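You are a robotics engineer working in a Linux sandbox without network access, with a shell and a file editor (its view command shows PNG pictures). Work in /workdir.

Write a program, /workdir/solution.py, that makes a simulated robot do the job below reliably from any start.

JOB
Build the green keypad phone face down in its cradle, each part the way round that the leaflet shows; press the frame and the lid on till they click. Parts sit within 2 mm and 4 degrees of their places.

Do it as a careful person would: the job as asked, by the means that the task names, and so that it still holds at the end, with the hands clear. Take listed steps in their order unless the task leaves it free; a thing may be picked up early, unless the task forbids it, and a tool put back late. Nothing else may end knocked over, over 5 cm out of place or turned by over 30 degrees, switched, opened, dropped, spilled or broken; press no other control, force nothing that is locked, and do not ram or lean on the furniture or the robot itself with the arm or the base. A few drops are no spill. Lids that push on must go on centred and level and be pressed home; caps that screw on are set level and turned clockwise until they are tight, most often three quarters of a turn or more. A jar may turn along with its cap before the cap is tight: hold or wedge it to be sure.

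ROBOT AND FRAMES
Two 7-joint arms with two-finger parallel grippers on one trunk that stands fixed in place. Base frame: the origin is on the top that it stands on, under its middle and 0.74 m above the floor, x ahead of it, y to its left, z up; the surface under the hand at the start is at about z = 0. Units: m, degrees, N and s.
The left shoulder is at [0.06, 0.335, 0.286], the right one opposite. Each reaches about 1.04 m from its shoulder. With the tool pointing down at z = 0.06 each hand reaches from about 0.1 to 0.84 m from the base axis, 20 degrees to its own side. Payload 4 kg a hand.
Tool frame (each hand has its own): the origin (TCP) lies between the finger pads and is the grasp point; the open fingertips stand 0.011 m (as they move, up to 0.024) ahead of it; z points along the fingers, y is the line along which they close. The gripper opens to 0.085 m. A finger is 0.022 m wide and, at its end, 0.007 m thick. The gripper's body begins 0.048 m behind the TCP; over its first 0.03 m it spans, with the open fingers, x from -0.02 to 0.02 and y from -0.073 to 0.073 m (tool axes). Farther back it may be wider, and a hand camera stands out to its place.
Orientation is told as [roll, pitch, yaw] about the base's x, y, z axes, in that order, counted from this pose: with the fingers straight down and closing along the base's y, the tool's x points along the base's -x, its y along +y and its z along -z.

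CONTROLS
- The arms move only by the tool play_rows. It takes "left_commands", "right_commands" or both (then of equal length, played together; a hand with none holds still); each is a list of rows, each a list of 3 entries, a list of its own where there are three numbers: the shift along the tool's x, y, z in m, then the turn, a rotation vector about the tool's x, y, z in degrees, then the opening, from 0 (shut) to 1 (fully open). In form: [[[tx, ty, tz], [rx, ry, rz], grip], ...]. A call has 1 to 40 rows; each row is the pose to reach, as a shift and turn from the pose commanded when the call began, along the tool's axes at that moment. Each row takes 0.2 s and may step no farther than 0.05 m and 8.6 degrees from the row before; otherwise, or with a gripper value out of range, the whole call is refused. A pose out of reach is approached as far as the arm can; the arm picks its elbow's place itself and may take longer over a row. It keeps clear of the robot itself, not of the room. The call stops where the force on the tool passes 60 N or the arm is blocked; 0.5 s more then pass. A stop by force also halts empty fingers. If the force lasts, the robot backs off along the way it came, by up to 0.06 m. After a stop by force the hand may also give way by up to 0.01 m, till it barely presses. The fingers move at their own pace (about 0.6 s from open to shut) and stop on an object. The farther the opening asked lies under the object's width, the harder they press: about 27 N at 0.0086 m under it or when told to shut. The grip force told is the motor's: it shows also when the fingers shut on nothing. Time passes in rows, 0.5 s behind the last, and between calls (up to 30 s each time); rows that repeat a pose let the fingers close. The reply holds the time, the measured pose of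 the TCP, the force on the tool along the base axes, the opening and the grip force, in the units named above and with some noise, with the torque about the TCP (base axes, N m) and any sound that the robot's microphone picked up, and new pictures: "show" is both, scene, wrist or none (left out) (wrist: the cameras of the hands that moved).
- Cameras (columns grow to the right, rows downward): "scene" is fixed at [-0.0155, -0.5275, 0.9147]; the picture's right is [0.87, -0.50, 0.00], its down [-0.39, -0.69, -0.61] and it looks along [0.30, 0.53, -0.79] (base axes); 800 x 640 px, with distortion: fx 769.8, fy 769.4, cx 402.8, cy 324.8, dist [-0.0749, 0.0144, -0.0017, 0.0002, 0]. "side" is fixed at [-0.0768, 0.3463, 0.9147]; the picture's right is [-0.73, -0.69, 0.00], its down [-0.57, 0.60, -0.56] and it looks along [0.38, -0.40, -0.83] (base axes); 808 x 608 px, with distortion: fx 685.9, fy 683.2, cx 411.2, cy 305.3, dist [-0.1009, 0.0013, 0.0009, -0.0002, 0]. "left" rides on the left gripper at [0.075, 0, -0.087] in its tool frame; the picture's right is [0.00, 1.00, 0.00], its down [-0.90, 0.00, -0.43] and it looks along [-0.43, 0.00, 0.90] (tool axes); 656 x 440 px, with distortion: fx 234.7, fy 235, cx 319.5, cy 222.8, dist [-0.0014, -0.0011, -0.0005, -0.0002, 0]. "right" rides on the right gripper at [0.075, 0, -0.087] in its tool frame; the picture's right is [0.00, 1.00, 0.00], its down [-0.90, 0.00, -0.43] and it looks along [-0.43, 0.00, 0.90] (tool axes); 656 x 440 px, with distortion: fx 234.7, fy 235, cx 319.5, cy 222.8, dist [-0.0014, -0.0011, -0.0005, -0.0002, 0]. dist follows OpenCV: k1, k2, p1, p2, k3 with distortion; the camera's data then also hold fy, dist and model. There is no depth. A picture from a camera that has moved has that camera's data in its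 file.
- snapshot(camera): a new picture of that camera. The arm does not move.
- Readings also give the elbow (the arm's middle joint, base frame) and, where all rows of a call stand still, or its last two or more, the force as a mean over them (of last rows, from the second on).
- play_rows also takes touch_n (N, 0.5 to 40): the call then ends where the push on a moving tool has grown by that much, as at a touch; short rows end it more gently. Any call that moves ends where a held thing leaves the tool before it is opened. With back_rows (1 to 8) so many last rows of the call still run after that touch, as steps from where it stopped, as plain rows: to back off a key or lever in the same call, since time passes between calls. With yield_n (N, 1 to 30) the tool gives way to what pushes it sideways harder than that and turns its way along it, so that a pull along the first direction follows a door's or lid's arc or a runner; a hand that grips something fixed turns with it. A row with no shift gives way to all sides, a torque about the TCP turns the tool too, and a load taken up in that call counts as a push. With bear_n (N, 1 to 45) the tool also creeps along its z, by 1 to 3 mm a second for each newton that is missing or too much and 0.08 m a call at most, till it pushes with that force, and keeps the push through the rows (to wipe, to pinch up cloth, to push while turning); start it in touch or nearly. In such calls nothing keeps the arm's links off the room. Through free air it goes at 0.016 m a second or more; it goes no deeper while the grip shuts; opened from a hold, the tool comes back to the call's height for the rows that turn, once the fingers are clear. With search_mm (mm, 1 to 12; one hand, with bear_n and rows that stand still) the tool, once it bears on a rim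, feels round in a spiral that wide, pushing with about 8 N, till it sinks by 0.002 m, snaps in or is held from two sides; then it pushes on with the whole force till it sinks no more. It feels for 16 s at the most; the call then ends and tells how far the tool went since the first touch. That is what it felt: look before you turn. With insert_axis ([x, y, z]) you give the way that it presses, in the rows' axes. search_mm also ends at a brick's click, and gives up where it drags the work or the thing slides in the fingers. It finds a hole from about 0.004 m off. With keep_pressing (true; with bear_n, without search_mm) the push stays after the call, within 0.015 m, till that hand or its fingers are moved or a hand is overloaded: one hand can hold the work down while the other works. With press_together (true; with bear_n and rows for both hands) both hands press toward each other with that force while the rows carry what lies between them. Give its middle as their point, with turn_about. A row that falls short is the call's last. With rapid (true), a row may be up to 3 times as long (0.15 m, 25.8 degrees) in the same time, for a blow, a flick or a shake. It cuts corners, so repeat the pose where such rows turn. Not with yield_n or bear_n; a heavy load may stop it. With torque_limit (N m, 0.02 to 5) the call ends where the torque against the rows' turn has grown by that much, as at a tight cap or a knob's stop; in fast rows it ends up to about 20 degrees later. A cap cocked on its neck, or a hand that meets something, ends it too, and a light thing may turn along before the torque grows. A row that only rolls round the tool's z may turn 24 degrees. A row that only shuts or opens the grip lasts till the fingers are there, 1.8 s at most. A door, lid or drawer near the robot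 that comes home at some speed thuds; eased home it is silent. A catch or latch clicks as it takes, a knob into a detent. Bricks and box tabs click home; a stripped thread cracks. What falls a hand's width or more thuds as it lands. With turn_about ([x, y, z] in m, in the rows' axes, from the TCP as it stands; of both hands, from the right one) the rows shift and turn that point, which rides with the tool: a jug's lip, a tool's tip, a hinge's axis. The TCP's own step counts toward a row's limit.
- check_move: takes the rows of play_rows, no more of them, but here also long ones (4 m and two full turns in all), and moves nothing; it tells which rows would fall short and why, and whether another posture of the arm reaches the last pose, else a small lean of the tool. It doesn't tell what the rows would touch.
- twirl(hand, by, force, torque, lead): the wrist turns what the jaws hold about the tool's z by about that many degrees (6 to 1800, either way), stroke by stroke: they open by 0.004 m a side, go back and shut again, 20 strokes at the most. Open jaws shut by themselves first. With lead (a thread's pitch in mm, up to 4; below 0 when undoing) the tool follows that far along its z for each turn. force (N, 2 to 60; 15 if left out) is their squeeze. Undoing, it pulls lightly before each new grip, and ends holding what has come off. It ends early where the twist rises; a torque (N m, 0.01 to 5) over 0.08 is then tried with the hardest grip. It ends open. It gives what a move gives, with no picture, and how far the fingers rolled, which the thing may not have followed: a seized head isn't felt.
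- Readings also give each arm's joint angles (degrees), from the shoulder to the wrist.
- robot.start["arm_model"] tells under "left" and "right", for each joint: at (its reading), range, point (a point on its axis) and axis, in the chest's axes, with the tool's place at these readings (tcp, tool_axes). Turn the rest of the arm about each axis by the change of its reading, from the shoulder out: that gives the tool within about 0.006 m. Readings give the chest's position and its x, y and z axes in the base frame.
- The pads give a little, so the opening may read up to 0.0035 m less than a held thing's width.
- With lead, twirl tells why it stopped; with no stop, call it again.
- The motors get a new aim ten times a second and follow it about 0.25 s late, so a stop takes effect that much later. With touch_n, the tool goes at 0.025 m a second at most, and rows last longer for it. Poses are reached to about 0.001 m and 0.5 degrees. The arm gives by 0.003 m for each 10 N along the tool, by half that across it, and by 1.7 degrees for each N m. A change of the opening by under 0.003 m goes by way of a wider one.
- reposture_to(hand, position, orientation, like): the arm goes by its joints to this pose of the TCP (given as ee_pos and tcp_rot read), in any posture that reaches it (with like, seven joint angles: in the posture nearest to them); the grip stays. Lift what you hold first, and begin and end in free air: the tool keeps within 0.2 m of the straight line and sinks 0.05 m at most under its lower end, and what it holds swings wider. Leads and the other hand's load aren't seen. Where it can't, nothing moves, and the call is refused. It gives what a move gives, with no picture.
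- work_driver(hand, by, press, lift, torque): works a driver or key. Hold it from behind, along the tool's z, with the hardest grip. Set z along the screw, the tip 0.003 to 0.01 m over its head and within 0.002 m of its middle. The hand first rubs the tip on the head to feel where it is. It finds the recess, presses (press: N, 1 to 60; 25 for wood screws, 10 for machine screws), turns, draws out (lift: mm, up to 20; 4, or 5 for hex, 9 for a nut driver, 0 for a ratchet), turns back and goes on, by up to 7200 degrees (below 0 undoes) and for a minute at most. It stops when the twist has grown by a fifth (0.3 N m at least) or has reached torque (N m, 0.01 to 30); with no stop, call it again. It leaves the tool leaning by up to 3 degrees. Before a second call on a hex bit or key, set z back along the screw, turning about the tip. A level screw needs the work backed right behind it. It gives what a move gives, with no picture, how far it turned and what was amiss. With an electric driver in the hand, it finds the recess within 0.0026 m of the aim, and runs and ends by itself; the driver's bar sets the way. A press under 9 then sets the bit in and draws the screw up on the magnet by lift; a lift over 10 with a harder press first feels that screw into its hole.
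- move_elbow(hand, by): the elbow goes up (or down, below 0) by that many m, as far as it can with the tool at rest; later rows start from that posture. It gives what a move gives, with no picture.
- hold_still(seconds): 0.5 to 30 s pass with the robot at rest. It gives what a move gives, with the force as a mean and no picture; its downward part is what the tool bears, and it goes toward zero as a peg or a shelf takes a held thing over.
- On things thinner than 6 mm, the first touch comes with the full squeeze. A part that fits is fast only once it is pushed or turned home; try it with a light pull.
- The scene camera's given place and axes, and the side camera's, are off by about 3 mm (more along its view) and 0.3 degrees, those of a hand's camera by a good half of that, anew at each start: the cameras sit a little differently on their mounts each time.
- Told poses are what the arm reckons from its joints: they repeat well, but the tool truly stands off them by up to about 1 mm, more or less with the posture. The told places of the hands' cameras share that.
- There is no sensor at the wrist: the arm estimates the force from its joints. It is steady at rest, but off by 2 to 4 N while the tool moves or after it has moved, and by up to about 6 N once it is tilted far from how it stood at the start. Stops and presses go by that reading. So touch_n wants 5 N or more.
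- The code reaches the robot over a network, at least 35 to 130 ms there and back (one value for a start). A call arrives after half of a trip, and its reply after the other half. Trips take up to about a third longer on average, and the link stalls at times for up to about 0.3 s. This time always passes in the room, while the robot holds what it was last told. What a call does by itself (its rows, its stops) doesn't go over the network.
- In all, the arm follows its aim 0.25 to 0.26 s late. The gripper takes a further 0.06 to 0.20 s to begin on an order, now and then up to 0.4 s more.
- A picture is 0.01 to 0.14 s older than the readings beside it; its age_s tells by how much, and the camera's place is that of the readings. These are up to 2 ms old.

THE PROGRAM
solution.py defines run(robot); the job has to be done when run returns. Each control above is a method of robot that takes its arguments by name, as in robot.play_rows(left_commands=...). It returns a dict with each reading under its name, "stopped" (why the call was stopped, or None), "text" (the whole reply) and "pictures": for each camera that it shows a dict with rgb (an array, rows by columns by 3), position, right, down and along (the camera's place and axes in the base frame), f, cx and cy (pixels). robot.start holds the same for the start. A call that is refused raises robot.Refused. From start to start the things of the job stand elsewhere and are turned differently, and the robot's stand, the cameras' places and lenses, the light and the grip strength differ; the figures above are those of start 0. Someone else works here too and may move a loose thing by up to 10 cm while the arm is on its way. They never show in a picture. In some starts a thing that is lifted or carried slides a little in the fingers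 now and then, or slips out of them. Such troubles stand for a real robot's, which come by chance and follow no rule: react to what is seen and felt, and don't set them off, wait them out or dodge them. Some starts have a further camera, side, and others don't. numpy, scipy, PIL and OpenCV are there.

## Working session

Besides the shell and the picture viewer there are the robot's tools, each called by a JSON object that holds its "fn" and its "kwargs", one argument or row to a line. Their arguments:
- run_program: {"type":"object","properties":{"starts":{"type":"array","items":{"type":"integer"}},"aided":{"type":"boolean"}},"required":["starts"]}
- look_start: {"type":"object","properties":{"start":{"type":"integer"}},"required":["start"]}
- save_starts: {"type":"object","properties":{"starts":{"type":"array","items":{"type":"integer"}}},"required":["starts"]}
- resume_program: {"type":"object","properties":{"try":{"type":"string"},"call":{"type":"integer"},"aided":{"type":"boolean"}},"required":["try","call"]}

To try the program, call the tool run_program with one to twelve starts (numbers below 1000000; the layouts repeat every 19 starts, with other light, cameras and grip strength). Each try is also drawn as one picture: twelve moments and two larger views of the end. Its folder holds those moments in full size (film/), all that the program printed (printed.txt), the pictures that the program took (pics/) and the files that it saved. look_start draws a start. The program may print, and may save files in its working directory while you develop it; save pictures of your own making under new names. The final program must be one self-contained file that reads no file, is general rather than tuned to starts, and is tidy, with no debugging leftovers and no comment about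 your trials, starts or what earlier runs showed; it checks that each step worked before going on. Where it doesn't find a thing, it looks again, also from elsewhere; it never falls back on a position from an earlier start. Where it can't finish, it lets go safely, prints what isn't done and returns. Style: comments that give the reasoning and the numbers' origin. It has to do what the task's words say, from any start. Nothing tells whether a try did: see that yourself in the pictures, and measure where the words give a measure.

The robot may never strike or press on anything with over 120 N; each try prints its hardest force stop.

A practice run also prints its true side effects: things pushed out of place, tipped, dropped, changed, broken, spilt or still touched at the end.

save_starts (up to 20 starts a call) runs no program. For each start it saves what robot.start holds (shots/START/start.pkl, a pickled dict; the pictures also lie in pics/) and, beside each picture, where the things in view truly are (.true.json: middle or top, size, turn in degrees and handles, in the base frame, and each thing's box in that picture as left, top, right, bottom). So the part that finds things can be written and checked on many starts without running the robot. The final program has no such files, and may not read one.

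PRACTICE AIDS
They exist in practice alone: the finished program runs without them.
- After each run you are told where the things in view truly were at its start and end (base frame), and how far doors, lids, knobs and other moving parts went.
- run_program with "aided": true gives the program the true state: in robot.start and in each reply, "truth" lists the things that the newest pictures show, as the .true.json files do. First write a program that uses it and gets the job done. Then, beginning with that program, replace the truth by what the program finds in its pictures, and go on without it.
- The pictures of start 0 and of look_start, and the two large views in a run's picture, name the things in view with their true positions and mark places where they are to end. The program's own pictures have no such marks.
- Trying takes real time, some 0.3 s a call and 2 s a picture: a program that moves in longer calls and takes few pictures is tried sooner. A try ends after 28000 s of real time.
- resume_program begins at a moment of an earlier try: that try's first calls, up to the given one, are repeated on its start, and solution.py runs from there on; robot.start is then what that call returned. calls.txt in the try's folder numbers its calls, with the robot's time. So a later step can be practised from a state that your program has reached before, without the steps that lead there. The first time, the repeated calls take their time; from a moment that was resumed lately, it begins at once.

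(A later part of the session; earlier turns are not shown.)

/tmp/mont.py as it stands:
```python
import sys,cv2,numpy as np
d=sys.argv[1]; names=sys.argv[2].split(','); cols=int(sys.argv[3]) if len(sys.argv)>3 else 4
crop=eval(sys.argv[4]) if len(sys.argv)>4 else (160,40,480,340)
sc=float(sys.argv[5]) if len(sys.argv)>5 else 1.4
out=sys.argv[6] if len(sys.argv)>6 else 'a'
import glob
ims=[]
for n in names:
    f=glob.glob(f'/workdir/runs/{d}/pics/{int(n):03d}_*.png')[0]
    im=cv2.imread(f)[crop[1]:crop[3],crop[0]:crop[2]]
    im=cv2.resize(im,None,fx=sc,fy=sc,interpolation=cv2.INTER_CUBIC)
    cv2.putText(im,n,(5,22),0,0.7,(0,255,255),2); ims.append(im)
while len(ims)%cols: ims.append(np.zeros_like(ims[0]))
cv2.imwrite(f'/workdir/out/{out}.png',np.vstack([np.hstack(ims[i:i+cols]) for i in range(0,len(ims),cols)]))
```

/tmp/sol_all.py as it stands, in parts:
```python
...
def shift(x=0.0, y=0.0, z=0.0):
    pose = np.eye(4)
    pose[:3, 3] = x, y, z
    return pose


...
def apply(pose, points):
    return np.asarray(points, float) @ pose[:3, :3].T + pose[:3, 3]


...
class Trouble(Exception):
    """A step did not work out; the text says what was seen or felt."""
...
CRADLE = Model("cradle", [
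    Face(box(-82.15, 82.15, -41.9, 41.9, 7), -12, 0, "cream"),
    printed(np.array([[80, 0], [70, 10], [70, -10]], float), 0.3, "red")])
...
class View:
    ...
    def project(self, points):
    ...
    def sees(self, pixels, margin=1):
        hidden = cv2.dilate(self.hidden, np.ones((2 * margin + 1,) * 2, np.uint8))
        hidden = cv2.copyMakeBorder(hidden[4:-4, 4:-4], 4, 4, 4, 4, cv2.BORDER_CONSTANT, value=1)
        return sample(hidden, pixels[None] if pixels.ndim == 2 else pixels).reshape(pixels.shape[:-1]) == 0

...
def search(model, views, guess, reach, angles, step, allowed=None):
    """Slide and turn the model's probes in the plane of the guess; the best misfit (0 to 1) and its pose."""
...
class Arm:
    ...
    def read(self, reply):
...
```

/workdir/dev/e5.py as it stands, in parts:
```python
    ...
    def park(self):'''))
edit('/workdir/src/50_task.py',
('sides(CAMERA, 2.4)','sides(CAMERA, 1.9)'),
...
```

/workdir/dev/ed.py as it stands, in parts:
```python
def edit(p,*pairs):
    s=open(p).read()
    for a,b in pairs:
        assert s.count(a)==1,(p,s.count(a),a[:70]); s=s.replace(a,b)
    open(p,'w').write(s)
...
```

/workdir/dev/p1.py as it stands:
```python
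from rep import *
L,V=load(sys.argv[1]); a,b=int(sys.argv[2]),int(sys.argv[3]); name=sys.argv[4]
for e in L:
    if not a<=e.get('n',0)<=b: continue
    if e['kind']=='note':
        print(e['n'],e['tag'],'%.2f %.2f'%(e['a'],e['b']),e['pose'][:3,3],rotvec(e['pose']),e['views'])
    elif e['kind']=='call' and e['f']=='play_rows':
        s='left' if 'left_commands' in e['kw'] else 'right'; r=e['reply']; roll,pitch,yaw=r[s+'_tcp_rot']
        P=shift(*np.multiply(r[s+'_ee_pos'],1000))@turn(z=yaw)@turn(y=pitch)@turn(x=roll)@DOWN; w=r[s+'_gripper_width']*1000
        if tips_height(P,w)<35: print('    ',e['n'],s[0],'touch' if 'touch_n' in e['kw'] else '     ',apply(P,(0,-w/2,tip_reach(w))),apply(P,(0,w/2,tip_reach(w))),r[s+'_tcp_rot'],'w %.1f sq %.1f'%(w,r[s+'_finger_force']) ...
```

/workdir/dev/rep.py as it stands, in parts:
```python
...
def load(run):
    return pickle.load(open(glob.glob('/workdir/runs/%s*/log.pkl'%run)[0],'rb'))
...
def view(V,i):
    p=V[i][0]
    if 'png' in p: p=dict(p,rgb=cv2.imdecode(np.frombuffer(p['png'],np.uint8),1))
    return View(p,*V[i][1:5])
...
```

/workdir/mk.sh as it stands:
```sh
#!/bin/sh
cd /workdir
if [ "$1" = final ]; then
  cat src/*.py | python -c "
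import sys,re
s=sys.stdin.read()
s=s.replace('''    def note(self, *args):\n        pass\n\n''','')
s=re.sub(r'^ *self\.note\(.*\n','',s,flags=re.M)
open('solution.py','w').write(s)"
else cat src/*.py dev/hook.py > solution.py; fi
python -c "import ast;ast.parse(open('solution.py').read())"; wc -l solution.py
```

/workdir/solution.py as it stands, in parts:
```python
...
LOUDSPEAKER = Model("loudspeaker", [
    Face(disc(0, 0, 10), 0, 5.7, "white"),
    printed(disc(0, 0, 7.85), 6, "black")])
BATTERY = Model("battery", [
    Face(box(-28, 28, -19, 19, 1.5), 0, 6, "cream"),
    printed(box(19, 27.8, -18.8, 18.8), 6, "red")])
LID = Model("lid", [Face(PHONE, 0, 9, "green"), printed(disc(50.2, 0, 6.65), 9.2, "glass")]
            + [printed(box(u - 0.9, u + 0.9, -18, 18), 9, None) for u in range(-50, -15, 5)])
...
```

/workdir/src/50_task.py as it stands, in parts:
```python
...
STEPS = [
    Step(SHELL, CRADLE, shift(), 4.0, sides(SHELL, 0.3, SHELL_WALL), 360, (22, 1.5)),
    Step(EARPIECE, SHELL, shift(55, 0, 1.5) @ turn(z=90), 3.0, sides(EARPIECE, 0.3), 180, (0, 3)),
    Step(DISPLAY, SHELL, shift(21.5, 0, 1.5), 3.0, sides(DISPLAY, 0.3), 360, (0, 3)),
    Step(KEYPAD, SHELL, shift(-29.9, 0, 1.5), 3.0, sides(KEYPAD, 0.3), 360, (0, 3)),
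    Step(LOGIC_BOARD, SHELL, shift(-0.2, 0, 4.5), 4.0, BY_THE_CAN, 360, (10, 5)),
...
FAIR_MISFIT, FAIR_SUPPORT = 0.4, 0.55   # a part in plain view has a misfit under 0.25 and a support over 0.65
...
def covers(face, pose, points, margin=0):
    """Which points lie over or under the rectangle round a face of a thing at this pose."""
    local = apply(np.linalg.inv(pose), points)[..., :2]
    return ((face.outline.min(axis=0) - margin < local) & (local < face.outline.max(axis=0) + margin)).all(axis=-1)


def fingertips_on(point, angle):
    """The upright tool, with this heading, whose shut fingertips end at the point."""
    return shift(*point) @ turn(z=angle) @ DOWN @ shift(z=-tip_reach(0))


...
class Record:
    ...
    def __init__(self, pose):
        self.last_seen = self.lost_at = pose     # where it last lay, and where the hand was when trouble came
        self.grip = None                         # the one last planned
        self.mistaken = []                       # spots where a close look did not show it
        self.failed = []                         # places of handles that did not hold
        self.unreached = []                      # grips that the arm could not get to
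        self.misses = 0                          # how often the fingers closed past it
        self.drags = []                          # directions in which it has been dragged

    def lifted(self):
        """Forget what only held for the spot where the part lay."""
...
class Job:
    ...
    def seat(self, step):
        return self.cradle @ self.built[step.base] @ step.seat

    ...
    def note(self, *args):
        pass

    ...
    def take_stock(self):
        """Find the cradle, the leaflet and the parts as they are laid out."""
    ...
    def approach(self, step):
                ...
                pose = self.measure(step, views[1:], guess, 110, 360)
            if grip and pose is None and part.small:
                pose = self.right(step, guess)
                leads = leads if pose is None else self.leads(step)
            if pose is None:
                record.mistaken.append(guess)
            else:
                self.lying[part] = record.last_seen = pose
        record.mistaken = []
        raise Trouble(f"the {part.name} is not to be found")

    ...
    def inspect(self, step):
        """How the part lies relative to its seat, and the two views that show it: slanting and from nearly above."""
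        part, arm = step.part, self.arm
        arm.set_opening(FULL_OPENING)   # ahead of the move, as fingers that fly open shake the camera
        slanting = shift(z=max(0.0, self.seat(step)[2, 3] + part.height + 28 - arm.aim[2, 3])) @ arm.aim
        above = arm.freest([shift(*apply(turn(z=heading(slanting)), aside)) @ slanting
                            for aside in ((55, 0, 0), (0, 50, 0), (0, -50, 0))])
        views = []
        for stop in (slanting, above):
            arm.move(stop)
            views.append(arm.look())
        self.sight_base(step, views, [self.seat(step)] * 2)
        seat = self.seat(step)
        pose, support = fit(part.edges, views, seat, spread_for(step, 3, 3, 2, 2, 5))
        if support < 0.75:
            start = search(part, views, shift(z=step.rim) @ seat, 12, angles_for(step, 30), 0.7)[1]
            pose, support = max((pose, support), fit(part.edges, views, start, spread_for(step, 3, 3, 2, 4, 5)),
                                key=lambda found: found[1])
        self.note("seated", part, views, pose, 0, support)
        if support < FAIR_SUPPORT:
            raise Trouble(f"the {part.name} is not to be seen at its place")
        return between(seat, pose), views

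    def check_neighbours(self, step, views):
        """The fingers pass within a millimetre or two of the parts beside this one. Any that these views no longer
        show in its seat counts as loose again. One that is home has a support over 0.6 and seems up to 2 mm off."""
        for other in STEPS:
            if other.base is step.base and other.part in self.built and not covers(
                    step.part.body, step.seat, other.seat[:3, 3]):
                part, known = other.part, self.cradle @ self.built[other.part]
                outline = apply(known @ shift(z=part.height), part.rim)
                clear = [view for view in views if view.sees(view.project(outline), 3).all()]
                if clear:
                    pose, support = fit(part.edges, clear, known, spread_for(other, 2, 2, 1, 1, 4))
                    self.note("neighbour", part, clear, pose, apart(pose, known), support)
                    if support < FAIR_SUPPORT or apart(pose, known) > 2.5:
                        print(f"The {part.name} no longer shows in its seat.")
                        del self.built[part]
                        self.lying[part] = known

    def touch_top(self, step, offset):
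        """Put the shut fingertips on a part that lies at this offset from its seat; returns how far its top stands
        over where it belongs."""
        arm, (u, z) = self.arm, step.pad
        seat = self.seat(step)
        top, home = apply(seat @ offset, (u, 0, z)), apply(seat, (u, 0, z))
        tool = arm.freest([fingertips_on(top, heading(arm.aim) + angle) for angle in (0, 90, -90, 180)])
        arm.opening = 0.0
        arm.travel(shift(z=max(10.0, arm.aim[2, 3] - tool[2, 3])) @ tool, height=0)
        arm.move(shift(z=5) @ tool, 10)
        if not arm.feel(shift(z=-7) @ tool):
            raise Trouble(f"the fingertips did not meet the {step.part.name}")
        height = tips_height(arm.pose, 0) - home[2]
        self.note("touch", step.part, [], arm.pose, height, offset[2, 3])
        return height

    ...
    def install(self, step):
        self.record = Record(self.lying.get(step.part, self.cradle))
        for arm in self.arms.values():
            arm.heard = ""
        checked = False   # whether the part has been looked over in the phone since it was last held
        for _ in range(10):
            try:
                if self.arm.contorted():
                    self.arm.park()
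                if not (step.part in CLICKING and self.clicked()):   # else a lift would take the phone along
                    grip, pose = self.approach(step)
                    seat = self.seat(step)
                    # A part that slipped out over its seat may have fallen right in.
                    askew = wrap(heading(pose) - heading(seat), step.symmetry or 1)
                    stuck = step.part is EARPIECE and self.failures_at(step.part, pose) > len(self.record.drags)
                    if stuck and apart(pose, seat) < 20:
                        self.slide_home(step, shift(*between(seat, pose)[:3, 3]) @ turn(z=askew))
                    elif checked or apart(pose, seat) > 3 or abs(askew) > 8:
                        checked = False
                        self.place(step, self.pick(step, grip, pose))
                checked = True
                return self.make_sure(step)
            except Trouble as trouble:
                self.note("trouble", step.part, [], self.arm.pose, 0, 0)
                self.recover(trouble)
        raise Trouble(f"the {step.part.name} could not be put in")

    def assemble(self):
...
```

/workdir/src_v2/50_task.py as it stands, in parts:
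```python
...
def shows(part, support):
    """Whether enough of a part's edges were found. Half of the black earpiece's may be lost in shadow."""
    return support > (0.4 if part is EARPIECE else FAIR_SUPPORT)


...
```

```bash
cd /workdir/dev && cat > /tmp/fix3.py <<'EOF'
from ed import edit
s=open('/workdir/src/50_task.py').read()
a=s.index("    def check_neighbours"); b=s.index("    def touch_top")
s=s[:a]+'''    def check_neighbours(self, step, views):
        """The fingers pass within a millimetre or two of the parts beside this one. Any that these views should show
        in its seat and do not counts as loose again."""
        for other in STEPS:
            beside = other.base is step.base and not covers(step.part.body, step.seat, other.seat[:3, 3])
            if beside and other.part in self.built:
                part, pose = other.part, self.cradle @ self.built[other.part]
                outline = apply(pose @ shift(z=part.height), part.rim)
                clear = [view for view in views if view.sees(view.project(outline), 3).all()]
                if clear and not shows(part, clear, pose):
                    print(f"The {part.name} no longer shows in its seat.")
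                    del self.built[part]
                    self.lying[part] = pose

'''+s[b:]
open('/workdir/src/50_task.py','w').write(s)
edit('/workdir/src/50_task.py',
('''def fingertips_on(point, angle):''','''def shows(part, views, pose):
    """Whether the part's colours are within 2 mm of this pose; for its edges the guides of an empty seat may pass.
    The misfit is up to 0.4 where the part is, and from 0.5 at an empty seat."""
    return search(part, views, pose, 2.2, [0], 0.7)[0] < 0.45


def fingertips_on(point, angle):'''),
('''        if support < FAIR_SUPPORT:
            raise Trouble(f"the {part.name} is not to be seen at its place")''',
'''        if support < FAIR_SUPPORT or part.small and not shows(part, views, pose):
            raise Trouble(f"the {part.name} is not to be seen at its place")'''))
EOF
PYTHONPATH=/workdir/dev python /tmp/fix3.py
cat > z5.py <<'EOF'
from rep import *
n=0
for run in sys.argv[1].split(','):
    L,V=load(run)
    for e in L:
        if e['kind']=='note' and e['tag']=='seated':
            step=next(s for s in STEPS if s.part.name==e['part']); views=[view(V,i) for i in e['views']]
            if step.part.small and e['b']>.55 and not shows(step.part,views,e['pose']): print(run,e['n'],'own not shown',e['part'],e['b'])
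            j=Job.__new__(Job); j.cradle=e['cradle']; j.lying={}
            M={s.part.name:s.part for s in STEPS}; M['cradle']=CRADLE
            j.built={M[k]:v for k,v in e['built'].items()}; j.check_neighbours(step,views); n+=1
            if j.lying: print('  ^',run,e['n'],e['part'])
print(n)
EOF
python z5.py 030_start210,030_start211,030_start212,030_start213,030_start214,030_start215,030_start216,030_start217,030_start218,030_start219,030_start220,042_start500,042_start501,042_start502 & python z5.py 042_start503,042_start504,038_start402,038_start403,038_start404,038_start405,038_start406,037_start400,037_start401,039_start408,039_start411,039_start414,039_start430,039_start433,039_start452,049_start710,049_start711,049_start712,049_start713; wait; cd ..; ./mk.sh; awk 'length>120' src/*.py
```

```text
325
448
1814 solution.py
```

{"fn": "run_program", "kwargs": {
  "starts": [808,811],
  "aided": true
}}

```text
start 808: the program ran to its end; ended at 716 s after 664 calls; force stops 0; side effects: none; picture: runs/053_start808/film.png
truly, at the start (base frame, m): front shell middle [0.331, 0.34, 0.019], turned -98.0 degrees; rubber keypad middle [0.207, 0.358, 0.017], turned -98.0 degrees; small display middle [0.193, 0.265, 0.017], turned -98.0 degrees; earpiece middle [0.19, -0.109, 0.017], turned -99.0 degrees; logic board middle [0.317, 0.247, 0.017], turned -98.0 degrees; round loudspeaker middle [0.234, -0.116, 0.018], turned -99.0 degrees; square camera middle [0.225, -0.171, 0.018], turned -99.0 degrees; vibration motor middle [0.181, -0.164, 0.018], turned -99.0 degrees; slim battery middle [0.22, -0.051, 0.018], turned -99.0 degrees; middle frame middle [0.192, 0.088, 0.006], turned 1.0 degrees; battery lid middle [0.321, -0.27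, 0.009], turned 131.0 degrees; keypad phone leaflet middle [0.561, 0.029, 0.133], turned -87.0 degrees; front parts board middle [0.279, 0.3, 0.008], turned -98.0 degrees; rear parts board middle [0.289, -0.121, 0.008], turned -99.0 degrees; red scrap tray middle [0.31, 0.545, 0.011], turned -90.0 degrees
truly, at the end (base frame, m): front shell middle [0.35, 0.08, 0.016], turned -90.0 degrees; rubber keypad middle [0.321, 0.079, 0.015], turned -90.0 degrees; small display middle [0.372, 0.08, 0.015], turned -90.0 degrees; earpiece middle [0.405, 0.079, 0.015], turned -91.0 degrees; logic board middle [0.351, 0.08, 0.019], turned -90.0 degrees; round loudspeaker middle [0.376, 0.088, 0.026], turned -99.0 degrees; square camera middle [0.401, 0.08, 0.027], turned -90.0 degrees; vibration motor middle [0.376, 0.065, 0.026], turned -90.0 degrees; slim battery middle [0.328, 0.079, 0.027], turned -90.0 degrees; middle frame middle [0.35, 0.08, 0.022], turned -90.0 degrees; battery lid middle [0.35, 0.08, 0.028], turned -90.0 degrees; black rubber pad middle [0.14, -0.615, 0.018], turned -90.0 degrees; pink phone body middle [0.24, -0.615, 0.019], turned -90.0 degrees; phone parts board middle [0.24, -0.615, 0.008], turned -90.0 degrees; rear parts board middle [0.289, -0.121, 0.008], turned -99.0 degrees; front parts board middle [0.279, 0.3, 0.008], turned -98.0 degrees
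Trying again: the part has slipped out of the fingers.
The phone is built; the frame and the lid have clicked.
calls 664 t 715.5 MB 309

start 811: the program ran to its end; ended at 671 s after 595 calls; force stops 0; side effects: none; picture: runs/053_start811/film.png
truly, at the start (base frame, m): front shell middle [0.375, 0.274, 0.019], turned -88.0 degrees; rubber keypad middle [0.25, 0.27, 0.017], turned -88.0 degrees; small display middle [0.254, 0.176, 0.017], turned -88.0 degrees; earpiece middle [0.244, -0.11, 0.017], turned -101.0 degrees; logic board middle [0.379, 0.18, 0.017], turned -88.0 degrees; round loudspeaker middle [0.288, -0.119, 0.018], turned -101.0 degrees; square camera middle [0.277, -0.174, 0.018], turned -101.0 degrees; vibration motor middle [0.233, -0.165, 0.018], turned -101.0 degrees; slim battery middle [0.276, -0.053, 0.018], turned -101.0 degrees; middle frame middle [0.292, -0.365, 0.006], turned 99.0 degrees; battery lid middle [0.464, -0.109, 0.01], turned -6.0 degrees; front parts board middle [0.332, 0.226, 0.008], turned -88.0 degrees; keypad phone leaflet middle [0.621, 0.007, 0.133], turned -90.0 degrees; rear parts board middle [0.343, -0.125, 0.008], turned -101.0 degrees; red scrap tray middle [0.31, 0.495, 0.011], turned -90.0 degrees; camera leaflet middle [0.609, 0.65, 0.133], turned -90.0 degrees
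truly, at the end (base frame, m): front shell middle [0.35, 0.03, 0.016], turned -90.0 degrees; rubber keypad middle [0.32, 0.029, 0.015], turned -90.0 degrees; small display middle [0.372, 0.029, 0.015], turned -90.0 degrees; earpiece middle [0.405, 0.03, 0.015], turned -90.0 degrees; logic board middle [0.351, 0.03, 0.019], turned -90.0 degrees; round loudspeaker middle [0.376, 0.038, 0.026], turned -100.0 degrees; square camera middle [0.4, 0.029, 0.027], turned -90.0 degrees; vibration motor middle [0.377, 0.015, 0.026], turned -90.0 degrees; slim battery middle [0.328, 0.029, 0.027], turned -90.0 degrees; middle frame middle [0.35, 0.03, 0.022], turned -90.0 degrees; battery lid middle [0.35, 0.03, 0.028], turned -90.0 degrees; black rubber pad middle [0.14, -0.665, 0.018], turned -90.0 degrees; pink phone body middle [0.24, -0.665, 0.019], turned -90.0 degrees; rear parts board middle [0.343, -0.125, 0.008], turned -101.0 degrees; phone parts board middle [0.24, -0.665, 0.008], turned -90.0 degrees; front parts board middle [0.332, 0.226, 0.008], turned -88.0 degrees
The phone is built; the frame and the lid have clicked.
calls 595 t 671.3 MB 309
```

```bash
cd /workdir/dev && cat > /tmp/fix4.py <<'EOF'
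from ed import edit
edit('/workdir/src/50_task.py',
("""        self.drags = []                          # directions in which it has been dragged
""","""        self.drags = []                          # directions in which it has been dragged
        self.searches = 0                        # how often the whole table was searched for it in vain
"""),
("""        record.mistaken = []
        raise Trouble""","""        record.mistaken, record.searches = [], record.searches + 1
        raise Trouble"""),
("""                self.note("trouble", step.part, [], self.arm.pose, 0, 0)
""","""                self.note("trouble", step.part, [], self.arm.pose, 0, 0)
                if self.record.searches == 3:
                    raise
"""))
EOF
PYTHONPATH=/workdir/dev python /tmp/fix4.py
cat > x_res2.py <<'EOF'

_asm=Job.assemble
def _a(job):
    real=job.sight_parts
    job.sight_parts=lambda views,steps: real(views,[s for s in steps if s.part in (BATTERY,LID)])
    job.take_stock(); job.sight_parts=real
    for s in STEPS[:8]: job.built[s.part]=job.built[s.base]@s.seat
    if job.cradle[1,3]<55: job.lying[LOUDSPEAKER]=job.seat(STEPS[8])
    job.take_stock=lambda:None
    _asm(job)
Job.assemble=_a
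EOF
cd ..; cat src/*.py dev/x_res2.py dev/hook.py > solution.py; python -c "import ast;ast.parse(open('solution.py').read())"
k=$(ls runs/052_start811/pics | grep png | grep -v ^000 | sed 's/_/ /' | sort -n | awk '$1<=533' | wc -l); grep snapshot runs/052_start811/calls.txt | sed -n "$((k-1)),$((k+1))p"
```

```text
475 538.4 s snapshot
486 551.9 s snapshot
488 553.1 s snapshot
```

{"fn": "resume_program", "kwargs": {
  "try": "052_start811",
  "call": 487,
  "aided": true
}}

```text
start 811: the program ran to its end; ended at 1425 s after 731 calls; force stops 0; side effects: none; picture: runs/054_start811/film.png
truly, at the start (base frame, m): front shell middle [0.375, 0.274, 0.019], turned -88.0 degrees; rubber keypad middle [0.25, 0.27, 0.017], turned -88.0 degrees; small display middle [0.254, 0.176, 0.017], turned -88.0 degrees; earpiece middle [0.244, -0.11, 0.017], turned -101.0 degrees; logic board middle [0.379, 0.18, 0.017], turned -88.0 degrees; round loudspeaker middle [0.288, -0.119, 0.018], turned -101.0 degrees; square camera middle [0.277, -0.174, 0.018], turned -101.0 degrees; vibration motor middle [0.233, -0.165, 0.018], turned -101.0 degrees; slim battery middle [0.276, -0.053, 0.018], turned -101.0 degrees; middle frame middle [0.292, -0.365, 0.006], turned 99.0 degrees; battery lid middle [0.464, -0.109, 0.01], turned -6.0 degrees; front parts board middle [0.332, 0.226, 0.008], turned -88.0 degrees; keypad phone leaflet middle [0.621, 0.007, 0.133], turned -90.0 degrees; rear parts board middle [0.343, -0.125, 0.008], turned -101.0 degrees; red scrap tray middle [0.31, 0.495, 0.011], turned -90.0 degrees; camera leaflet middle [0.609, 0.65, 0.133], turned -90.0 degrees
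truly, at the end (base frame, m): front shell middle [0.35, 0.03, 0.016], turned -90.0 degrees; rubber keypad middle [0.321, 0.03, 0.015], turned -90.0 degrees; small display middle [0.372, 0.03, 0.015], turned -90.0 degrees; earpiece middle [0.405, 0.03, 0.015], turned -88.0 degrees; logic board middle [0.35, 0.03, 0.019], turned -90.0 degrees; round loudspeaker middle [0.376, 0.038, 0.026], turned -101.0 degrees; square camera middle [0.401, 0.031, 0.027], turned -90.0 degrees; vibration motor middle [0.377, -0.027, 0.004], turned 169.0 degrees; slim battery middle [0.276, -0.053, 0.018], turned -101.0 degrees; middle frame middle [0.35, 0.03, 0.022], turned -90.0 degrees; battery lid middle [0.463, -0.109, 0.01], turned -5.0 degrees; rear parts board middle [0.343, -0.125, 0.008], turned -101.0 degrees; black rubber pad middle [0.14, -0.665, 0.018], turned -90.0 degrees; pink phone body middle [0.24, -0.665, 0.019], turned -90.0 degrees; phone parts board middle [0.24, -0.665, 0.008], turned -90.0 degrees; white phone screen middle [0.34, -0.665, 0.016], turned -90.0 degrees
The vibration motor no longer shows in its seat.
The vibration motor does not lie face up.
Trying again: the fingers missed the tumbled vibration motor.
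The vibration motor does not lie face up.
Trying again: the fingers missed the tumbled vibration motor.
The vibration motor does not lie face up.
Trying again: the fingers missed the tumbled vibration motor.
The vibration motor does not lie face up.
Trying again: the fingers missed the tumbled vibration motor.
Trying again: the vibration motor is not to be found.
Trying again: the vibration motor is not to be found.
Not done: the vibration motor is not to be found. Not in place: vibration motor, battery, lid
calls 731 t 1425.0 MB 341
```

```bash
cd /workdir/dev; python p1.py 054_start811 85 175 'vibration motor' | cut -c1-230 | head -50; python /tmp/mont.py 052_start811 535,545 2 "(380,100,500,220)" 5 a
```

```text
     107 r       [374.7 -35.2 24.3] [367.5 -27.5 24.3] [0.2, 0.1, 43.0] w 10.6 sq 0.0 [-0.9, -1.0, -1.8] ([0.377, -0.027, 0.004], 169.0, 90, [0.0, 0.007])
     108 r touch [375.9 -34.5 7.3] [368.6 -26.8 7.3] [0.2, 0.0, 43.0] w 10.6 sq 0.1 [1.0, -2.1, -2.7] ([0.377, -0.027, 0.004], 169.0, 90, [0.0, 0.007])
     109 r       [375.0 -33.7 7.3] [369.3 -27.6 7.3] [0.2, 0.0, 43.0] w 8.4 sq 0.0 [0.6, -2.2, -3.1] ([0.377, -0.027, 0.004], 169.0, 90, [0.0, 0.007])
     110 r       [373.2 -31.9 7.5] [370.9 -29.4 7.5] [0.2, 0.0, 43.0] w 3.4 sq 0.1 [0.8, -2.1, -3.0] ([0.377, -0.027, 0.004], 169.0, 90, [0.0, 0.007])
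     111 r       [372.0 -30.6 7.6] [372.0 -30.6 7.6] [0.2, 0.0, 43.0] w 0.0 sq 28.7 [0.9, -2.4, -2.9] ([0.377, -0.027, 0.004], 169.0, 90, [0.0, 0.007])
111 grabbed 0.00 28.70 [376.6 -26.4 0.0] [0.0 0.0 133.1] []
111 trouble 0.00 0.00 [372.1 -30.7 31.7] [65.9 -167.4 -0.3] []
     112 r       [374.1 -32.9 7.3] [370.0 -28.4 7.4] [0.2, 0.0, 43.0] w 6.1 sq 0.1 [0.8, -2.4, -2.6] ([0.377, -0.027, 0.004], 169.0, 90, [0.0, 0.007])
120 measure 0.42 0.23 [376.5 -34.9 2.3] [-0.0 -0.1 122.0] [31, 32]
120 measure 0.28 0.16 [429.0 41.4 0.4] [0.0 -0.0 44.7] [32]
     122 r       [355.7 56.9 34.0] [293.6 -1.2 34.0] [0.0, 0.2, 133.1] w 85.1 sq 0.1 [0.1, -2.0, -1.7] ([0.377, -0.027, 0.004], 169.0, 90, [0.0, 0.007])
123 outline 16.80 6.80 [377.0 -27.1 0.0] [0.0 0.0 -46.9] [33]
     127 r       [374.9 -36.1 26.2] [367.3 -28.1 26.2] [0.0, 5.2, 43.2] w 11.0 sq 0.1 [-1.2, -1.3, -3.7] ([0.377, -0.027, 0.004], 169.0, 90, [0.0, 0.007])
     128 r touch [375.7 -36.4 8.0] [368.2 -28.4 8.0] [0.0, 5.1, 43.1] w 11.0 sq 0.0 [-1.3, -1.2, -2.8] ([0.377, -0.027, 0.004], 169.0, 90, [0.0, 0.007])
     129 r       [374.6 -35.3 8.0] [368.8 -29.2 8.0] [0.0, 5.1, 43.1] w 8.4 sq 0.0 [-1.1, -1.6, -3.1] ([0.377, -0.027, 0.004], 169.0, 90, [0.0, 0.007])
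     130 r       [372.9 -33.5 8.1] [370.6 -31.0 8.1] [0.0, 5.1, 43.1] w 3.4 sq 0.1 [-0.4, -1.6, -3.5] ([0.377, -0.027, 0.004], 169.0, 90, [0.0, 0.007])
     131 r       [371.7 -32.3 8.2] [371.7 -32.3 8.2] [0.0, 5.1, 43.1] w 0.0 sq 28.7 [-0.4, -1.6, -3.4] ([0.377, -0.027, 0.004], 169.0, 90, [0.0, 0.007])
131 grabbed 0.00 28.70 [377.0 -27.1 0.0] [0.0 0.0 133.1] []
131 trouble 0.00 0.00 [373.3 -30.8 32.2] [64.4 -163.0 2.9] []
     132 r       [373.8 -34.5 7.9] [369.6 -30.1 7.9] [0.0, 5.1, 43.1] w 6.1 sq 0.0 [-0.7, -1.5, -3.2] ([0.377, -0.027, 0.004], 169.0, 90, [0.0, 0.007])
140 measure 0.41 0.20 [376.8 -35.5 3.2] [-0.0 -0.0 119.3] [34, 35]
140 measure 0.27 0.19 [429.8 35.4 7.1] [-0.0 0.0 41.3] [35]
     142 r       [356.9 57.0 33.8] [294.8 -1.3 33.8] [0.0, 0.3, 133.2] w 85.1 sq 0.0 [-0.7, -0.2, -2.4] ([0.377, -0.027, 0.004], 169.0, 90, [0.0, 0.007])
143 outline 16.80 6.80 [376.8 -27.3 0.0] [0.0 0.0 -46.9] [36]
     147 r       [375.8 -37.1 24.9] [367.8 -28.4 24.9] [0.1, -0.1, 43.0] w 11.8 sq 0.0 [0.1, -0.9, -2.1] ([0.377, -0.027, 0.004], 169.0, 90, [0.0, 0.007])
     148 r touch [376.6 -36.0 7.3] [368.5 -27.4 7.3] [0.1, -0.2, 43.0] w 11.8 sq 0.2 [-0.7, -1.3, -1.6] ([0.377, -0.027, 0.004], 169.0, 90, [0.0, 0.007])
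     149 r       [375.0 -34.3 7.3] [370.1 -29.1 7.3] [0.1, -0.2, 43.0] w 7.2 sq 0.2 [-0.1, -0.9, -2.5] ([0.377, -0.027, 0.004], 169.0, 90, [0.0, 0.007])
     150 r       [374.0 -33.3 7.4] [370.9 -29.9 7.4] [0.1, -0.2, 43.0] w 4.6 sq 0.5 [-0.2, -1.1, -2.3] ([0.377, -0.027, 0.004], 169.0, 90, [0.0, 0.007])
     151 r       [372.4 -31.5 7.6] [372.4 -31.5 7.6] [0.1, -0.2, 43.0] w 0.0 sq 28.9 [0.0, -0.8, -2.2] ([0.377, -0.027, 0.004], 169.0, 90, [0.0, 0.007])
151 grabbed 0.00 28.90 [376.8 -27.3 0.0] [0.0 0.0 133.1] []
151 trouble 0.00 0.00 [372.4 -31.6 31.7] [-65.9 167.3 0.3] []
     152 r       [374.6 -33.9 7.4] [370.5 -29.4 7.4] [0.0, -0.2, 43.0] w 6.1 sq 0.3 [0.2, -0.3, -2.0] ([0.377, -0.027, 0.004], 169.0, 90, [0.0, 0.007])
160 measure 0.41 0.18 [373.8 -36.2 -0.4] [0.0 -0.0 97.6] [37, 38]
160 measure 0.28 0.20 [430.8 40.2 -0.2] [0.0 -0.0 43.0] [38]
     162 r       [355.6 56.4 33.5] [293.7 -1.9 33.6] [0.1, 0.4, 133.3] w 85.1 sq 0.0 [-0.5, -2.5, -2.4] ([0.377, -0.027, 0.004], 169.0, 90, [0.0, 0.007])
163 outline 16.80 6.80 [376.7 -27.4 0.0] [0.0 0.0 -46.9] [39]
     167 r       [376.9 -37.0 27.6] [367.0 -26.5 27.5] [-0.2, 5.2, 43.1] w 14.4 sq 0.0 [0.7, -0.9, -2.8] ([0.377, -0.027, 0.004], 169.0, 90, [0.0, 0.007])
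     168 r       [375.9 -38.0 26.1] [366.1 -27.5 26.1] [-0.1, 5.2, 43.1] w 14.4 sq 0.0 [0.1, -0.6, -2.9] ([0.377, -0.027, 0.004], 169.0, 90, [0.0, 0.007])
     169 r touch [376.3 -37.8 8.0] [366.4 -27.3 7.9] [-0.2, 5.2, 43.1] w 14.4 sq 0.1 [-1.8, -1.7, -2.0] ([0.377, -0.027, 0.004], 169.0, 90, [0.0, 0.007])
     170 r       [375.1 -36.6 7.9] [367.6 -28.6 7.9] [-0.2, 5.2, 43.1] w 11.0 sq 0.1 [-2.1, -2.2, -2.7] ([0.377, -0.027, 0.004], 169.0, 90, [0.0, 0.007])
     171 r       [373.4 -34.8 7.9] [368.8 -29.9 7.9] [-0.1, 5.2, 43.1] w 6.8 sq 0.0 [-1.8, -2.4, -2.3] ([0.377, -0.027, 0.004], 169.0, 90, [0.0, 0.007])
     172 r       [372.3 -33.6 8.0] [370.0 -31.1 8.0] [-0.1, 5.2, 43.1] w 3.4 sq 0.0 [-1.4, -2.5, -2.4] ([0.377, -0.027, 0.004], 169.0, 90, [0.0, 0.007])
     173 r       [371.1 -32.3 8.1] [371.1 -32.3 8.1] [-0.1, 5.2, 43.1] w 0.0 sq 28.9 [-1.7, -2.4, -2.7] ([0.377, -0.027, 0.004], 169.0, 90, [0.0, 0.007])
173 grabbed 0.00 28.90 [376.7 -27.4 0.0] [0.0 0.0 133.1] []
173 trouble 0.00 0.00 [372.7 -30.8 32.1] [64.4 -162.9 3.1] []
     174 r       [373.2 -34.6 8.0] [369.0 -30.1 7.9] [-0.1, 5.2, 43.1] w 6.1 sq 0.1 [-1.3, -2.3, -2.8] ([0.377, -0.027, 0.004], 169.0, 90, [0.0, 0.007])
```

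View /workdir/out/a.png

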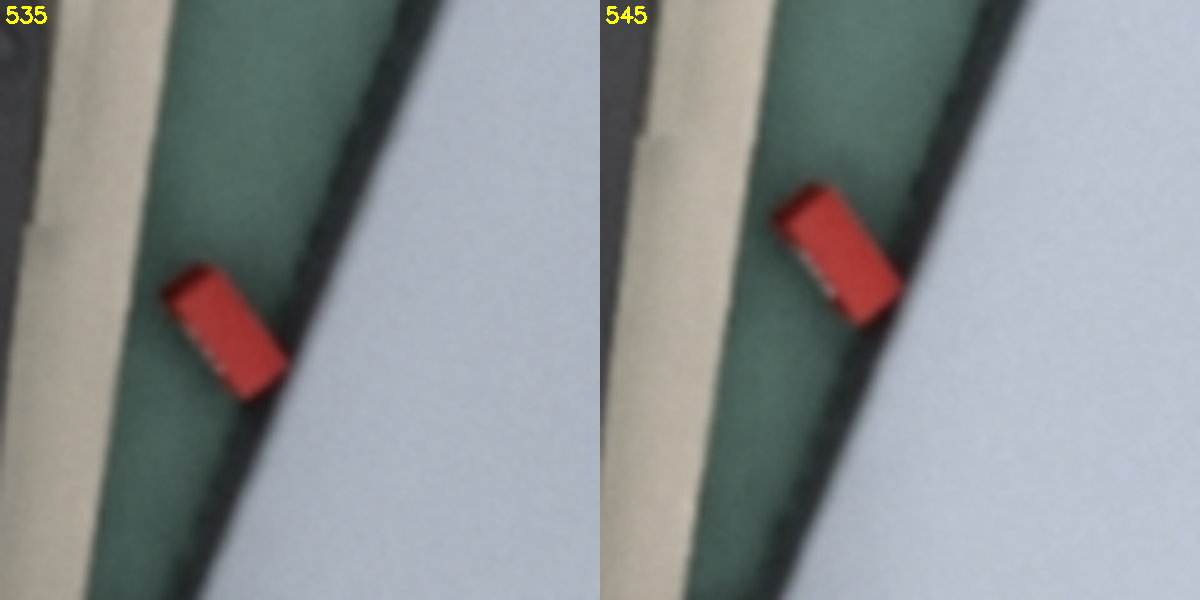

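```bash
cd /workdir; ./mk.sh final; python dev/lint.py solution.py | grep -v "^unused\|^shadows"; awk 'length>120' solution.py; grep -n "note(\|pickle\|truth" solution.py; cp solution.py dev/solution_v7_final.py; cp -r src src_v7; md5sum solution.py; sed -n '/def install/,$p' solution.py
```

```text
1758 solution.py
attrs not defined set()
80908629853533c0f3f8e7dbf0d12cd0  solution.py
    def install(self, step):
        self.record = Record(self.lying.get(step.part, self.cradle))
        for arm in self.arms.values():
            arm.heard = ""
        checked = False   # whether the part has been looked over in the phone since it was last held
        for _ in range(10):
            try:
                if self.arm.contorted():
                    self.arm.park()
                if not (step.part in CLICKING and self.clicked()):   # else a lift would take the phone along
                    grip, pose = self.approach(step)
                    seat = self.seat(step)
                    # A part that slipped out over its seat may have fallen right in.
                    askew = wrap(heading(pose) - heading(seat), step.symmetry or 1)
                    stuck = step.part is EARPIECE and self.failures_at(step.part, pose) > len(self.record.drags)
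                    if stuck and apart(pose, seat) < 20:
                        self.slide_home(step, shift(*between(seat, pose)[:3, 3]) @ turn(z=askew))
                    elif checked or apart(pose, seat) > 3 or abs(askew) > 8:
                        checked = False
                        self.place(step, self.pick(step, grip, pose))
                checked = True
                return self.make_sure(step)
            except Trouble as trouble:
                if self.record.searches == 3:
                    raise
                self.recover(trouble)
        raise Trouble(f"the {step.part.name} could not be put in")

    def assemble(self):
        self.take_stock()
        for _ in range(2 * len(STEPS)):   # a part that gets knocked out of its seat has another turn
            self.install(next(step for step in STEPS if step.part not in self.built))
            if LID in self.built:
                return self.arm.rise(80, 30)
        raise Trouble("the parts do not stay in their seats")


def run(robot):
    job = Job(robot)
    try:
        job.assemble()
        print("The phone is built; the frame and the lid have clicked.")
    except Trouble as trouble:
        job.let_go()
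        print(f"Not done: {trouble}. Not in place:", ", ".join(step.part.name for step in STEPS
                                                               if step.part not in job.built))
```

{"fn": "run_program", "kwargs": {
  "starts": [812,813,814,815,816]
}}

```text
start 812: the program ran to its end; ended at 643 s after 590 calls; force stops 0; side effects: none; picture: runs/055_start812/film.png
truly, at the start (base frame, m): front shell middle [0.293, 0.279, 0.019], turned -75.0 degrees; rubber keypad middle [0.172, 0.247, 0.017], turned -75.0 degrees; small display middle [0.196, 0.156, 0.017], turned -75.0 degrees; earpiece middle [0.256, -0.069, 0.017], turned -126.0 degrees; logic board middle [0.317, 0.188, 0.017], turned -75.0 degrees; round loudspeaker middle [0.292, -0.095, 0.018], turned -126.0 degrees; square camera middle [0.26, -0.141, 0.018], turned -126.0 degrees; vibration motor middle [0.223, -0.115, 0.018], turned -126.0 degrees; slim battery middle [0.308, -0.03, 0.018], turned -126.0 degrees; middle frame middle [0.184, -0.239, 0.006], turned 51.0 degrees; battery lid middle [0.387, -0.149, 0.012], turned 34.0 degrees; rear parts board middle [0.339, -0.124, 0.008], turned -126.0 degrees; keypad phone leaflet middle [0.612, 0.046, 0.133], turned -91.0 degrees; front parts board middle [0.262, 0.222, 0.008], turned -75.0 degrees; red scrap tray middle [0.31, 0.545, 0.011], turned -90.0 degrees
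truly, at the end (base frame, m): front shell middle [0.35, 0.08, 0.016], turned -90.0 degrees; small display middle [0.371, 0.08, 0.015], turned -90.0 degrees; earpiece middle [0.405, 0.08, 0.015], turned -89.0 degrees; logic board middle [0.35, 0.08, 0.019], turned -90.0 degrees; round loudspeaker middle [0.376, 0.089, 0.026], turned -125.0 degrees; square camera middle [0.4, 0.081, 0.027], turned -90.0 degrees; vibration motor middle [0.376, 0.066, 0.026], turned -90.0 degrees; slim battery middle [0.328, 0.08, 0.027], turned -89.0 degrees; middle frame middle [0.35, 0.08, 0.022], turned -90.0 degrees; battery lid middle [0.35, 0.08, 0.028], turned -90.0 degrees; front parts board middle [0.262, 0.222, 0.008], turned -75.0 degrees; black rubber pad middle [0.14, -0.615, 0.018], turned -90.0 degrees; pink phone body middle [0.24, -0.615, 0.019], turned -90.0 degrees; phone parts board middle [0.24, -0.615, 0.008], turned -90.0 degrees; rear parts board middle [0.339, -0.124, 0.008], turned -126.0 degrees; press base middle [0.315, -0.82, 0.035], turned -90.0 degrees
The phone is built; the frame and the lid have clicked.

start 813: the program ran to its end; ended at 668 s after 606 calls; force stops 0; side effects: none; picture: runs/055_start813/film.png
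truly, at the start (base frame, m): front shell middle [0.353, 0.148, 0.019], turned -86.0 degrees; rubber keypad middle [0.228, 0.14, 0.017], turned -86.0 degrees; small display middle [0.234, 0.046, 0.017], turned -86.0 degrees; earpiece middle [0.246, -0.319, 0.017], turned -105.0 degrees; logic board middle [0.359, 0.054, 0.017], turned -86.0 degrees; round loudspeaker middle [0.29, -0.331, 0.018], turned -105.0 degrees; square camera middle [0.275, -0.385, 0.018], turned -105.0 degrees; vibration motor middle [0.232, -0.373, 0.018], turned -105.0 degrees; slim battery middle [0.281, -0.264, 0.018], turned -105.0 degrees; middle frame middle [0.168, -0.447, 0.006], turned 58.0 degrees; battery lid middle [0.219, -0.137, 0.004], turned -1.0 degrees; rear parts board middle [0.344, -0.341, 0.008], turned -105.0 degrees; keypad phone leaflet middle [0.598, -0.125, 0.133], turned -90.0 degrees; front parts board middle [0.311, 0.098, 0.008], turned -86.0 degrees
truly, at the end (base frame, m): front shell middle [0.35, -0.12, 0.016], turned -90.0 degrees; rubber keypad middle [0.32, -0.12, 0.015], turned -90.0 degrees; small display middle [0.371, -0.12, 0.015], turned -90.0 degrees; earpiece middle [0.404, -0.12, 0.015], turned -90.0 degrees; logic board middle [0.35, -0.12, 0.019], turned -90.0 degrees; round loudspeaker middle [0.376, -0.112, 0.026], turned -104.0 degrees; square camera middle [0.4, -0.119, 0.027], turned -90.0 degrees; vibration motor middle [0.376, -0.134, 0.026], turned -90.0 degrees; slim battery middle [0.328, -0.12, 0.027], turned -90.0 degrees; middle frame middle [0.35, -0.12, 0.022], turned -90.0 degrees; battery lid middle [0.35, -0.12, 0.028], turned -90.0 degrees; keypad phone leaflet middle [0.598, -0.125, 0.133], turned -90.0 degrees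; black rubber pad middle [0.14, -0.815, 0.018], turned -90.0 degrees; pink phone body middle [0.24, -0.815, 0.019], turned -90.0 degrees; phone parts board middle [0.24, -0.815, 0.008], turned -90.0 degrees; rear parts board middle [0.344, -0.341, 0.008], turned -105.0 degrees
The phone is built; the frame and the lid have clicked.

start 814: the program ran to its end; ended at 653 s after 597 calls; force stops 0; side effects: none; picture: runs/055_start814/film.png
truly, at the start (base frame, m): front shell middle [0.356, 0.241, 0.019], turned -103.0 degrees; rubber keypad middle [0.235, 0.269, 0.017], turned -103.0 degrees; small display middle [0.213, 0.177, 0.017], turned -103.0 degrees; earpiece middle [0.2, -0.183, 0.017], turned -100.0 degrees; logic board middle [0.335, 0.149, 0.017], turned -103.0 degrees; round loudspeaker middle [0.244, -0.191, 0.018], turned -100.0 degrees; square camera middle [0.235, -0.246, 0.018], turned -100.0 degrees; vibration motor middle [0.191, -0.238, 0.018], turned -100.0 degrees; slim battery middle [0.23, -0.125, 0.018], turned -100.0 degrees; middle frame middle [0.366, -0.148, 0.014], turned -71.0 degrees; battery lid middle [0.336, -0.345, 0.009], turned -64.0 degrees; keypad phone leaflet middle [0.563, 0.072, 0.133], turned -92.0 degrees; front parts board middle [0.302, 0.205, 0.008], turned -103.0 degrees; rear parts board middle [0.299, -0.196, 0.008], turned -100.0 degrees
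truly, at the end (base frame, m): front shell middle [0.3, 0.03, 0.016], turned -90.0 degrees; rubber keypad middle [0.27, 0.03, 0.015], turned -90.0 degrees; small display middle [0.321, 0.03, 0.015], turned -90.0 degrees; earpiece middle [0.355, 0.03, 0.015], turned -90.0 degrees; logic board middle [0.3, 0.03, 0.019], turned -90.0 degrees; round loudspeaker middle [0.326, 0.038, 0.026], turned -99.0 degrees; square camera middle [0.35, 0.03, 0.027], turned -90.0 degrees; vibration motor middle [0.326, 0.015, 0.026], turned -90.0 degrees; slim battery middle [0.278, 0.03, 0.027], turned -90.0 degrees; middle frame middle [0.3, 0.03, 0.022], turned -90.0 degrees; battery lid middle [0.3, 0.03, 0.028], turned -90.0 degrees; camera rest middle [0.25, 0.79, 0.008], turned -90.0 degrees; front parts board middle [0.302, 0.205, 0.008], turned -103.0 degrees; orange phone cover middle [0.3, 0.65, 0.031], turned -90.0 degrees; rear parts board middle [0.299, -0.196, 0.008], turned -100.0 degrees; new twin camera middle [0.347, 0.65, 0.022], turned -90.0 degrees
The phone is built; the frame and the lid have clicked.

start 815: the program ran to its end; ended at 685 s after 637 calls; force stops 0; side effects: none; picture: runs/055_start815/film.png
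truly, at the start (base frame, m): front shell middle [0.303, 0.298, 0.019], turned -97.0 degrees; rubber keypad middle [0.179, 0.313, 0.017], turned -97.0 degrees; small display middle [0.168, 0.22, 0.017], turned -97.0 degrees; earpiece middle [0.162, -0.056, 0.017], turned -102.0 degrees; logic board middle [0.292, 0.205, 0.017], turned -97.0 degrees; round loudspeaker middle [0.206, -0.066, 0.018], turned -102.0 degrees; square camera middle [0.194, -0.121, 0.018], turned -102.0 degrees; vibration motor middle [0.15, -0.111, 0.018], turned -102.0 degrees; slim battery middle [0.195, 0.0, 0.018], turned -102.0 degrees; middle frame middle [0.289, -0.062, 0.014], turned -21.0 degrees; battery lid middle [0.278, -0.295, 0.004], turned 97.0 degrees; keypad phone leaflet middle [0.594, 0.16, 0.133], turned -84.0 degrees; rear parts board middle [0.261, -0.074, 0.008], turned -102.0 degrees; front parts board middle [0.253, 0.257, 0.008], turned -97.0 degrees; red scrap tray middle [0.31, 0.545, 0.011], turned -90.0 degrees
truly, at the end (base frame, m): front shell middle [0.35, 0.08, 0.016], turned -90.0 degrees; rubber keypad middle [0.32, 0.08, 0.015], turned -90.0 degrees; small display middle [0.371, 0.08, 0.015], turned -90.0 degrees; earpiece middle [0.405, 0.08, 0.015], turned -90.0 degrees; logic board middle [0.35, 0.08, 0.019], turned -90.0 degrees; round loudspeaker middle [0.376, 0.088, 0.026], turned -103.0 degrees; square camera middle [0.4, 0.08, 0.027], turned -90.0 degrees; vibration motor middle [0.376, 0.065, 0.026], turned -90.0 degrees; slim battery middle [0.328, 0.08, 0.027], turned -90.0 degrees; middle frame middle [0.35, 0.08, 0.022], turned -90.0 degrees; battery lid middle [0.35, 0.08, 0.028], turned -90.0 degrees; black rubber pad middle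 [0.14, -0.615, 0.018], turned -90.0 degrees; rear parts board middle [0.261, -0.074, 0.008], turned -102.0 degrees; pink phone body middle [0.24, -0.615, 0.019], turned -90.0 degrees; front parts board middle [0.253, 0.257, 0.008], turned -97.0 degrees; phone parts board middle [0.24, -0.615, 0.008], turned -90.0 degrees
Trying again: the middle frame is not to be seen at its place.
The phone is built; the frame and the lid have clicked.

start 816: the program ran to its end; ended at 756 s after 676 calls; force stops 0; side effects: none; picture: runs/055_start816/film.png
truly, at the start (base frame, m): front shell middle [0.268, 0.155, 0.019], turned -115.0 degrees; rubber keypad middle [0.154, 0.207, 0.017], turned -115.0 degrees; small display middle [0.115, 0.121, 0.017], turned -115.0 degrees; earpiece middle [0.215, -0.212, 0.017], turned -98.0 degrees; logic board middle [0.229, 0.07, 0.017], turned -115.0 degrees; round loudspeaker middle [0.26, -0.218, 0.018], turned -98.0 degrees; square camera middle [0.252, -0.274, 0.018], turned -98.0 degrees; vibration motor middle [0.208, -0.268, 0.018], turned -98.0 degrees; slim battery middle [0.243, -0.153, 0.018], turned -98.0 degrees; middle frame middle [0.091, -0.125, 0.006], turned -174.0 degrees; battery lid middle [0.372, -0.312, 0.012], turned 132.0 degrees; keypad phone leaflet middle [0.567, -0.053, 0.133], turned -91.0 degrees; rear parts board middle [0.315, -0.221, 0.008], turned -98.0 degrees; front parts board middle [0.207, 0.131, 0.008], turned -115.0 degrees
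truly, at the end (base frame, m): front shell middle [0.3, -0.07, 0.016], turned -90.0 degrees; rubber keypad middle [0.271, -0.07, 0.015], turned -90.0 degrees; small display middle [0.322, -0.07, 0.015], turned -90.0 degrees; earpiece middle [0.356, -0.07, 0.015], turned -90.0 degrees; logic board middle [0.301, -0.07, 0.019], turned -90.0 degrees; round loudspeaker middle [0.326, -0.062, 0.026], turned -100.0 degrees; square camera middle [0.35, -0.07, 0.027], turned -90.0 degrees; vibration motor middle [0.326, -0.085, 0.026], turned -90.0 degrees; slim battery middle [0.278, -0.07, 0.027], turned -90.0 degrees; middle frame middle [0.3, -0.07, 0.022], turned -90.0 degrees; battery lid middle [0.3, -0.07, 0.028], turned -90.0 degrees; rear parts board middle [0.315, -0.221, 0.008], turned -98.0 degrees; keypad phone leaflet middle [0.567, -0.053, 0.133], turned -91.0 degrees; camera rest middle [0.25, 0.69, 0.008], turned -90.0 degrees; front parts board middle [0.207, 0.131, 0.008], turned -115.0 degrees; orange phone cover middle [0.3, 0.55, 0.031], turned -90.0 degrees
Trying again: the vibration motor is not to be seen at its place.
The vibration motor does not lie face up.
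The phone is built; the frame and the lid have clicked.
```

```bash
cd /workdir; for r in 055_start812 055_start815 055_start816; do ls runs/$r/pics | grep png | grep -v ^000 | sed 's/_.*//' | sort -n | tr '\n' ' '; echo; done
```

```text
008 012 015 018 028 031 034 047 050 056 066 069 071 081 083 092 094 100 103 107 117 122 124 135 137 147 149 152 155 160 169 173 175 185 187 196 198 203 206 210 221 224 227 233 235 244 246 249 252 256 266 269 271 280 282 291 293 309 313 317 327 331 333 344 346 358 360 363 366 370 379 382 384 398 400 408 410 414 419 424 432 435 439 451 453 461 463 467 471 475 486 489 491 499 501 512 515 525 527 535 537 540 543 547 556 559 561 569 571 579 582 588 591 595 604 610 612 621 623 634 636 
008 013 016 019 030 033 036 048 052 056 070 074 076 089 092 101 103 108 111 116 120 124 134 138 140 151 154 164 166 177 179 183 186 190 198 203 205 215 217 226 228 231 235 239 252 255 257 269 271 281 283 286 289 293 301 304 306 318 320 328 330 334 337 341 352 355 357 366 368 380 382 387 389 401 403 417 420 424 432 435 437 445 447 457 459 467 469 472 476 484 493 498 501 513 515 523 525 531 534 538 548 551 553 563 565 573 575 579 582 587 598 602 604 612 614 622 625 629 634 638 649 656 659 670 672 683 685 
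013 016 019 023 033 036 040 044 047 052 062 068 070 078 081 090 092 096 099 104 112 118 120 130 133 142 144 158 161 166 174 177 179 188 190 199 201 206 210 214 226 232 234 241 243 252 254 257 260 264 272 275 277 285 287 295 297 308 311 315 323 326 328 340 342 353 355 360 364 369 381 384 386 396 398 407 409 414 417 420 425 428 431 441 444 448 451 472 475 478 481 485 494 497 499 508 510 518 520 532 535 539 547 550 552 562 564 573 575 578 581 585 595 598 600 610 612 620 622 625 628 632 643 646 648 656 658 666 668 678 683 687 694 698 700 712 714 725 727 
```

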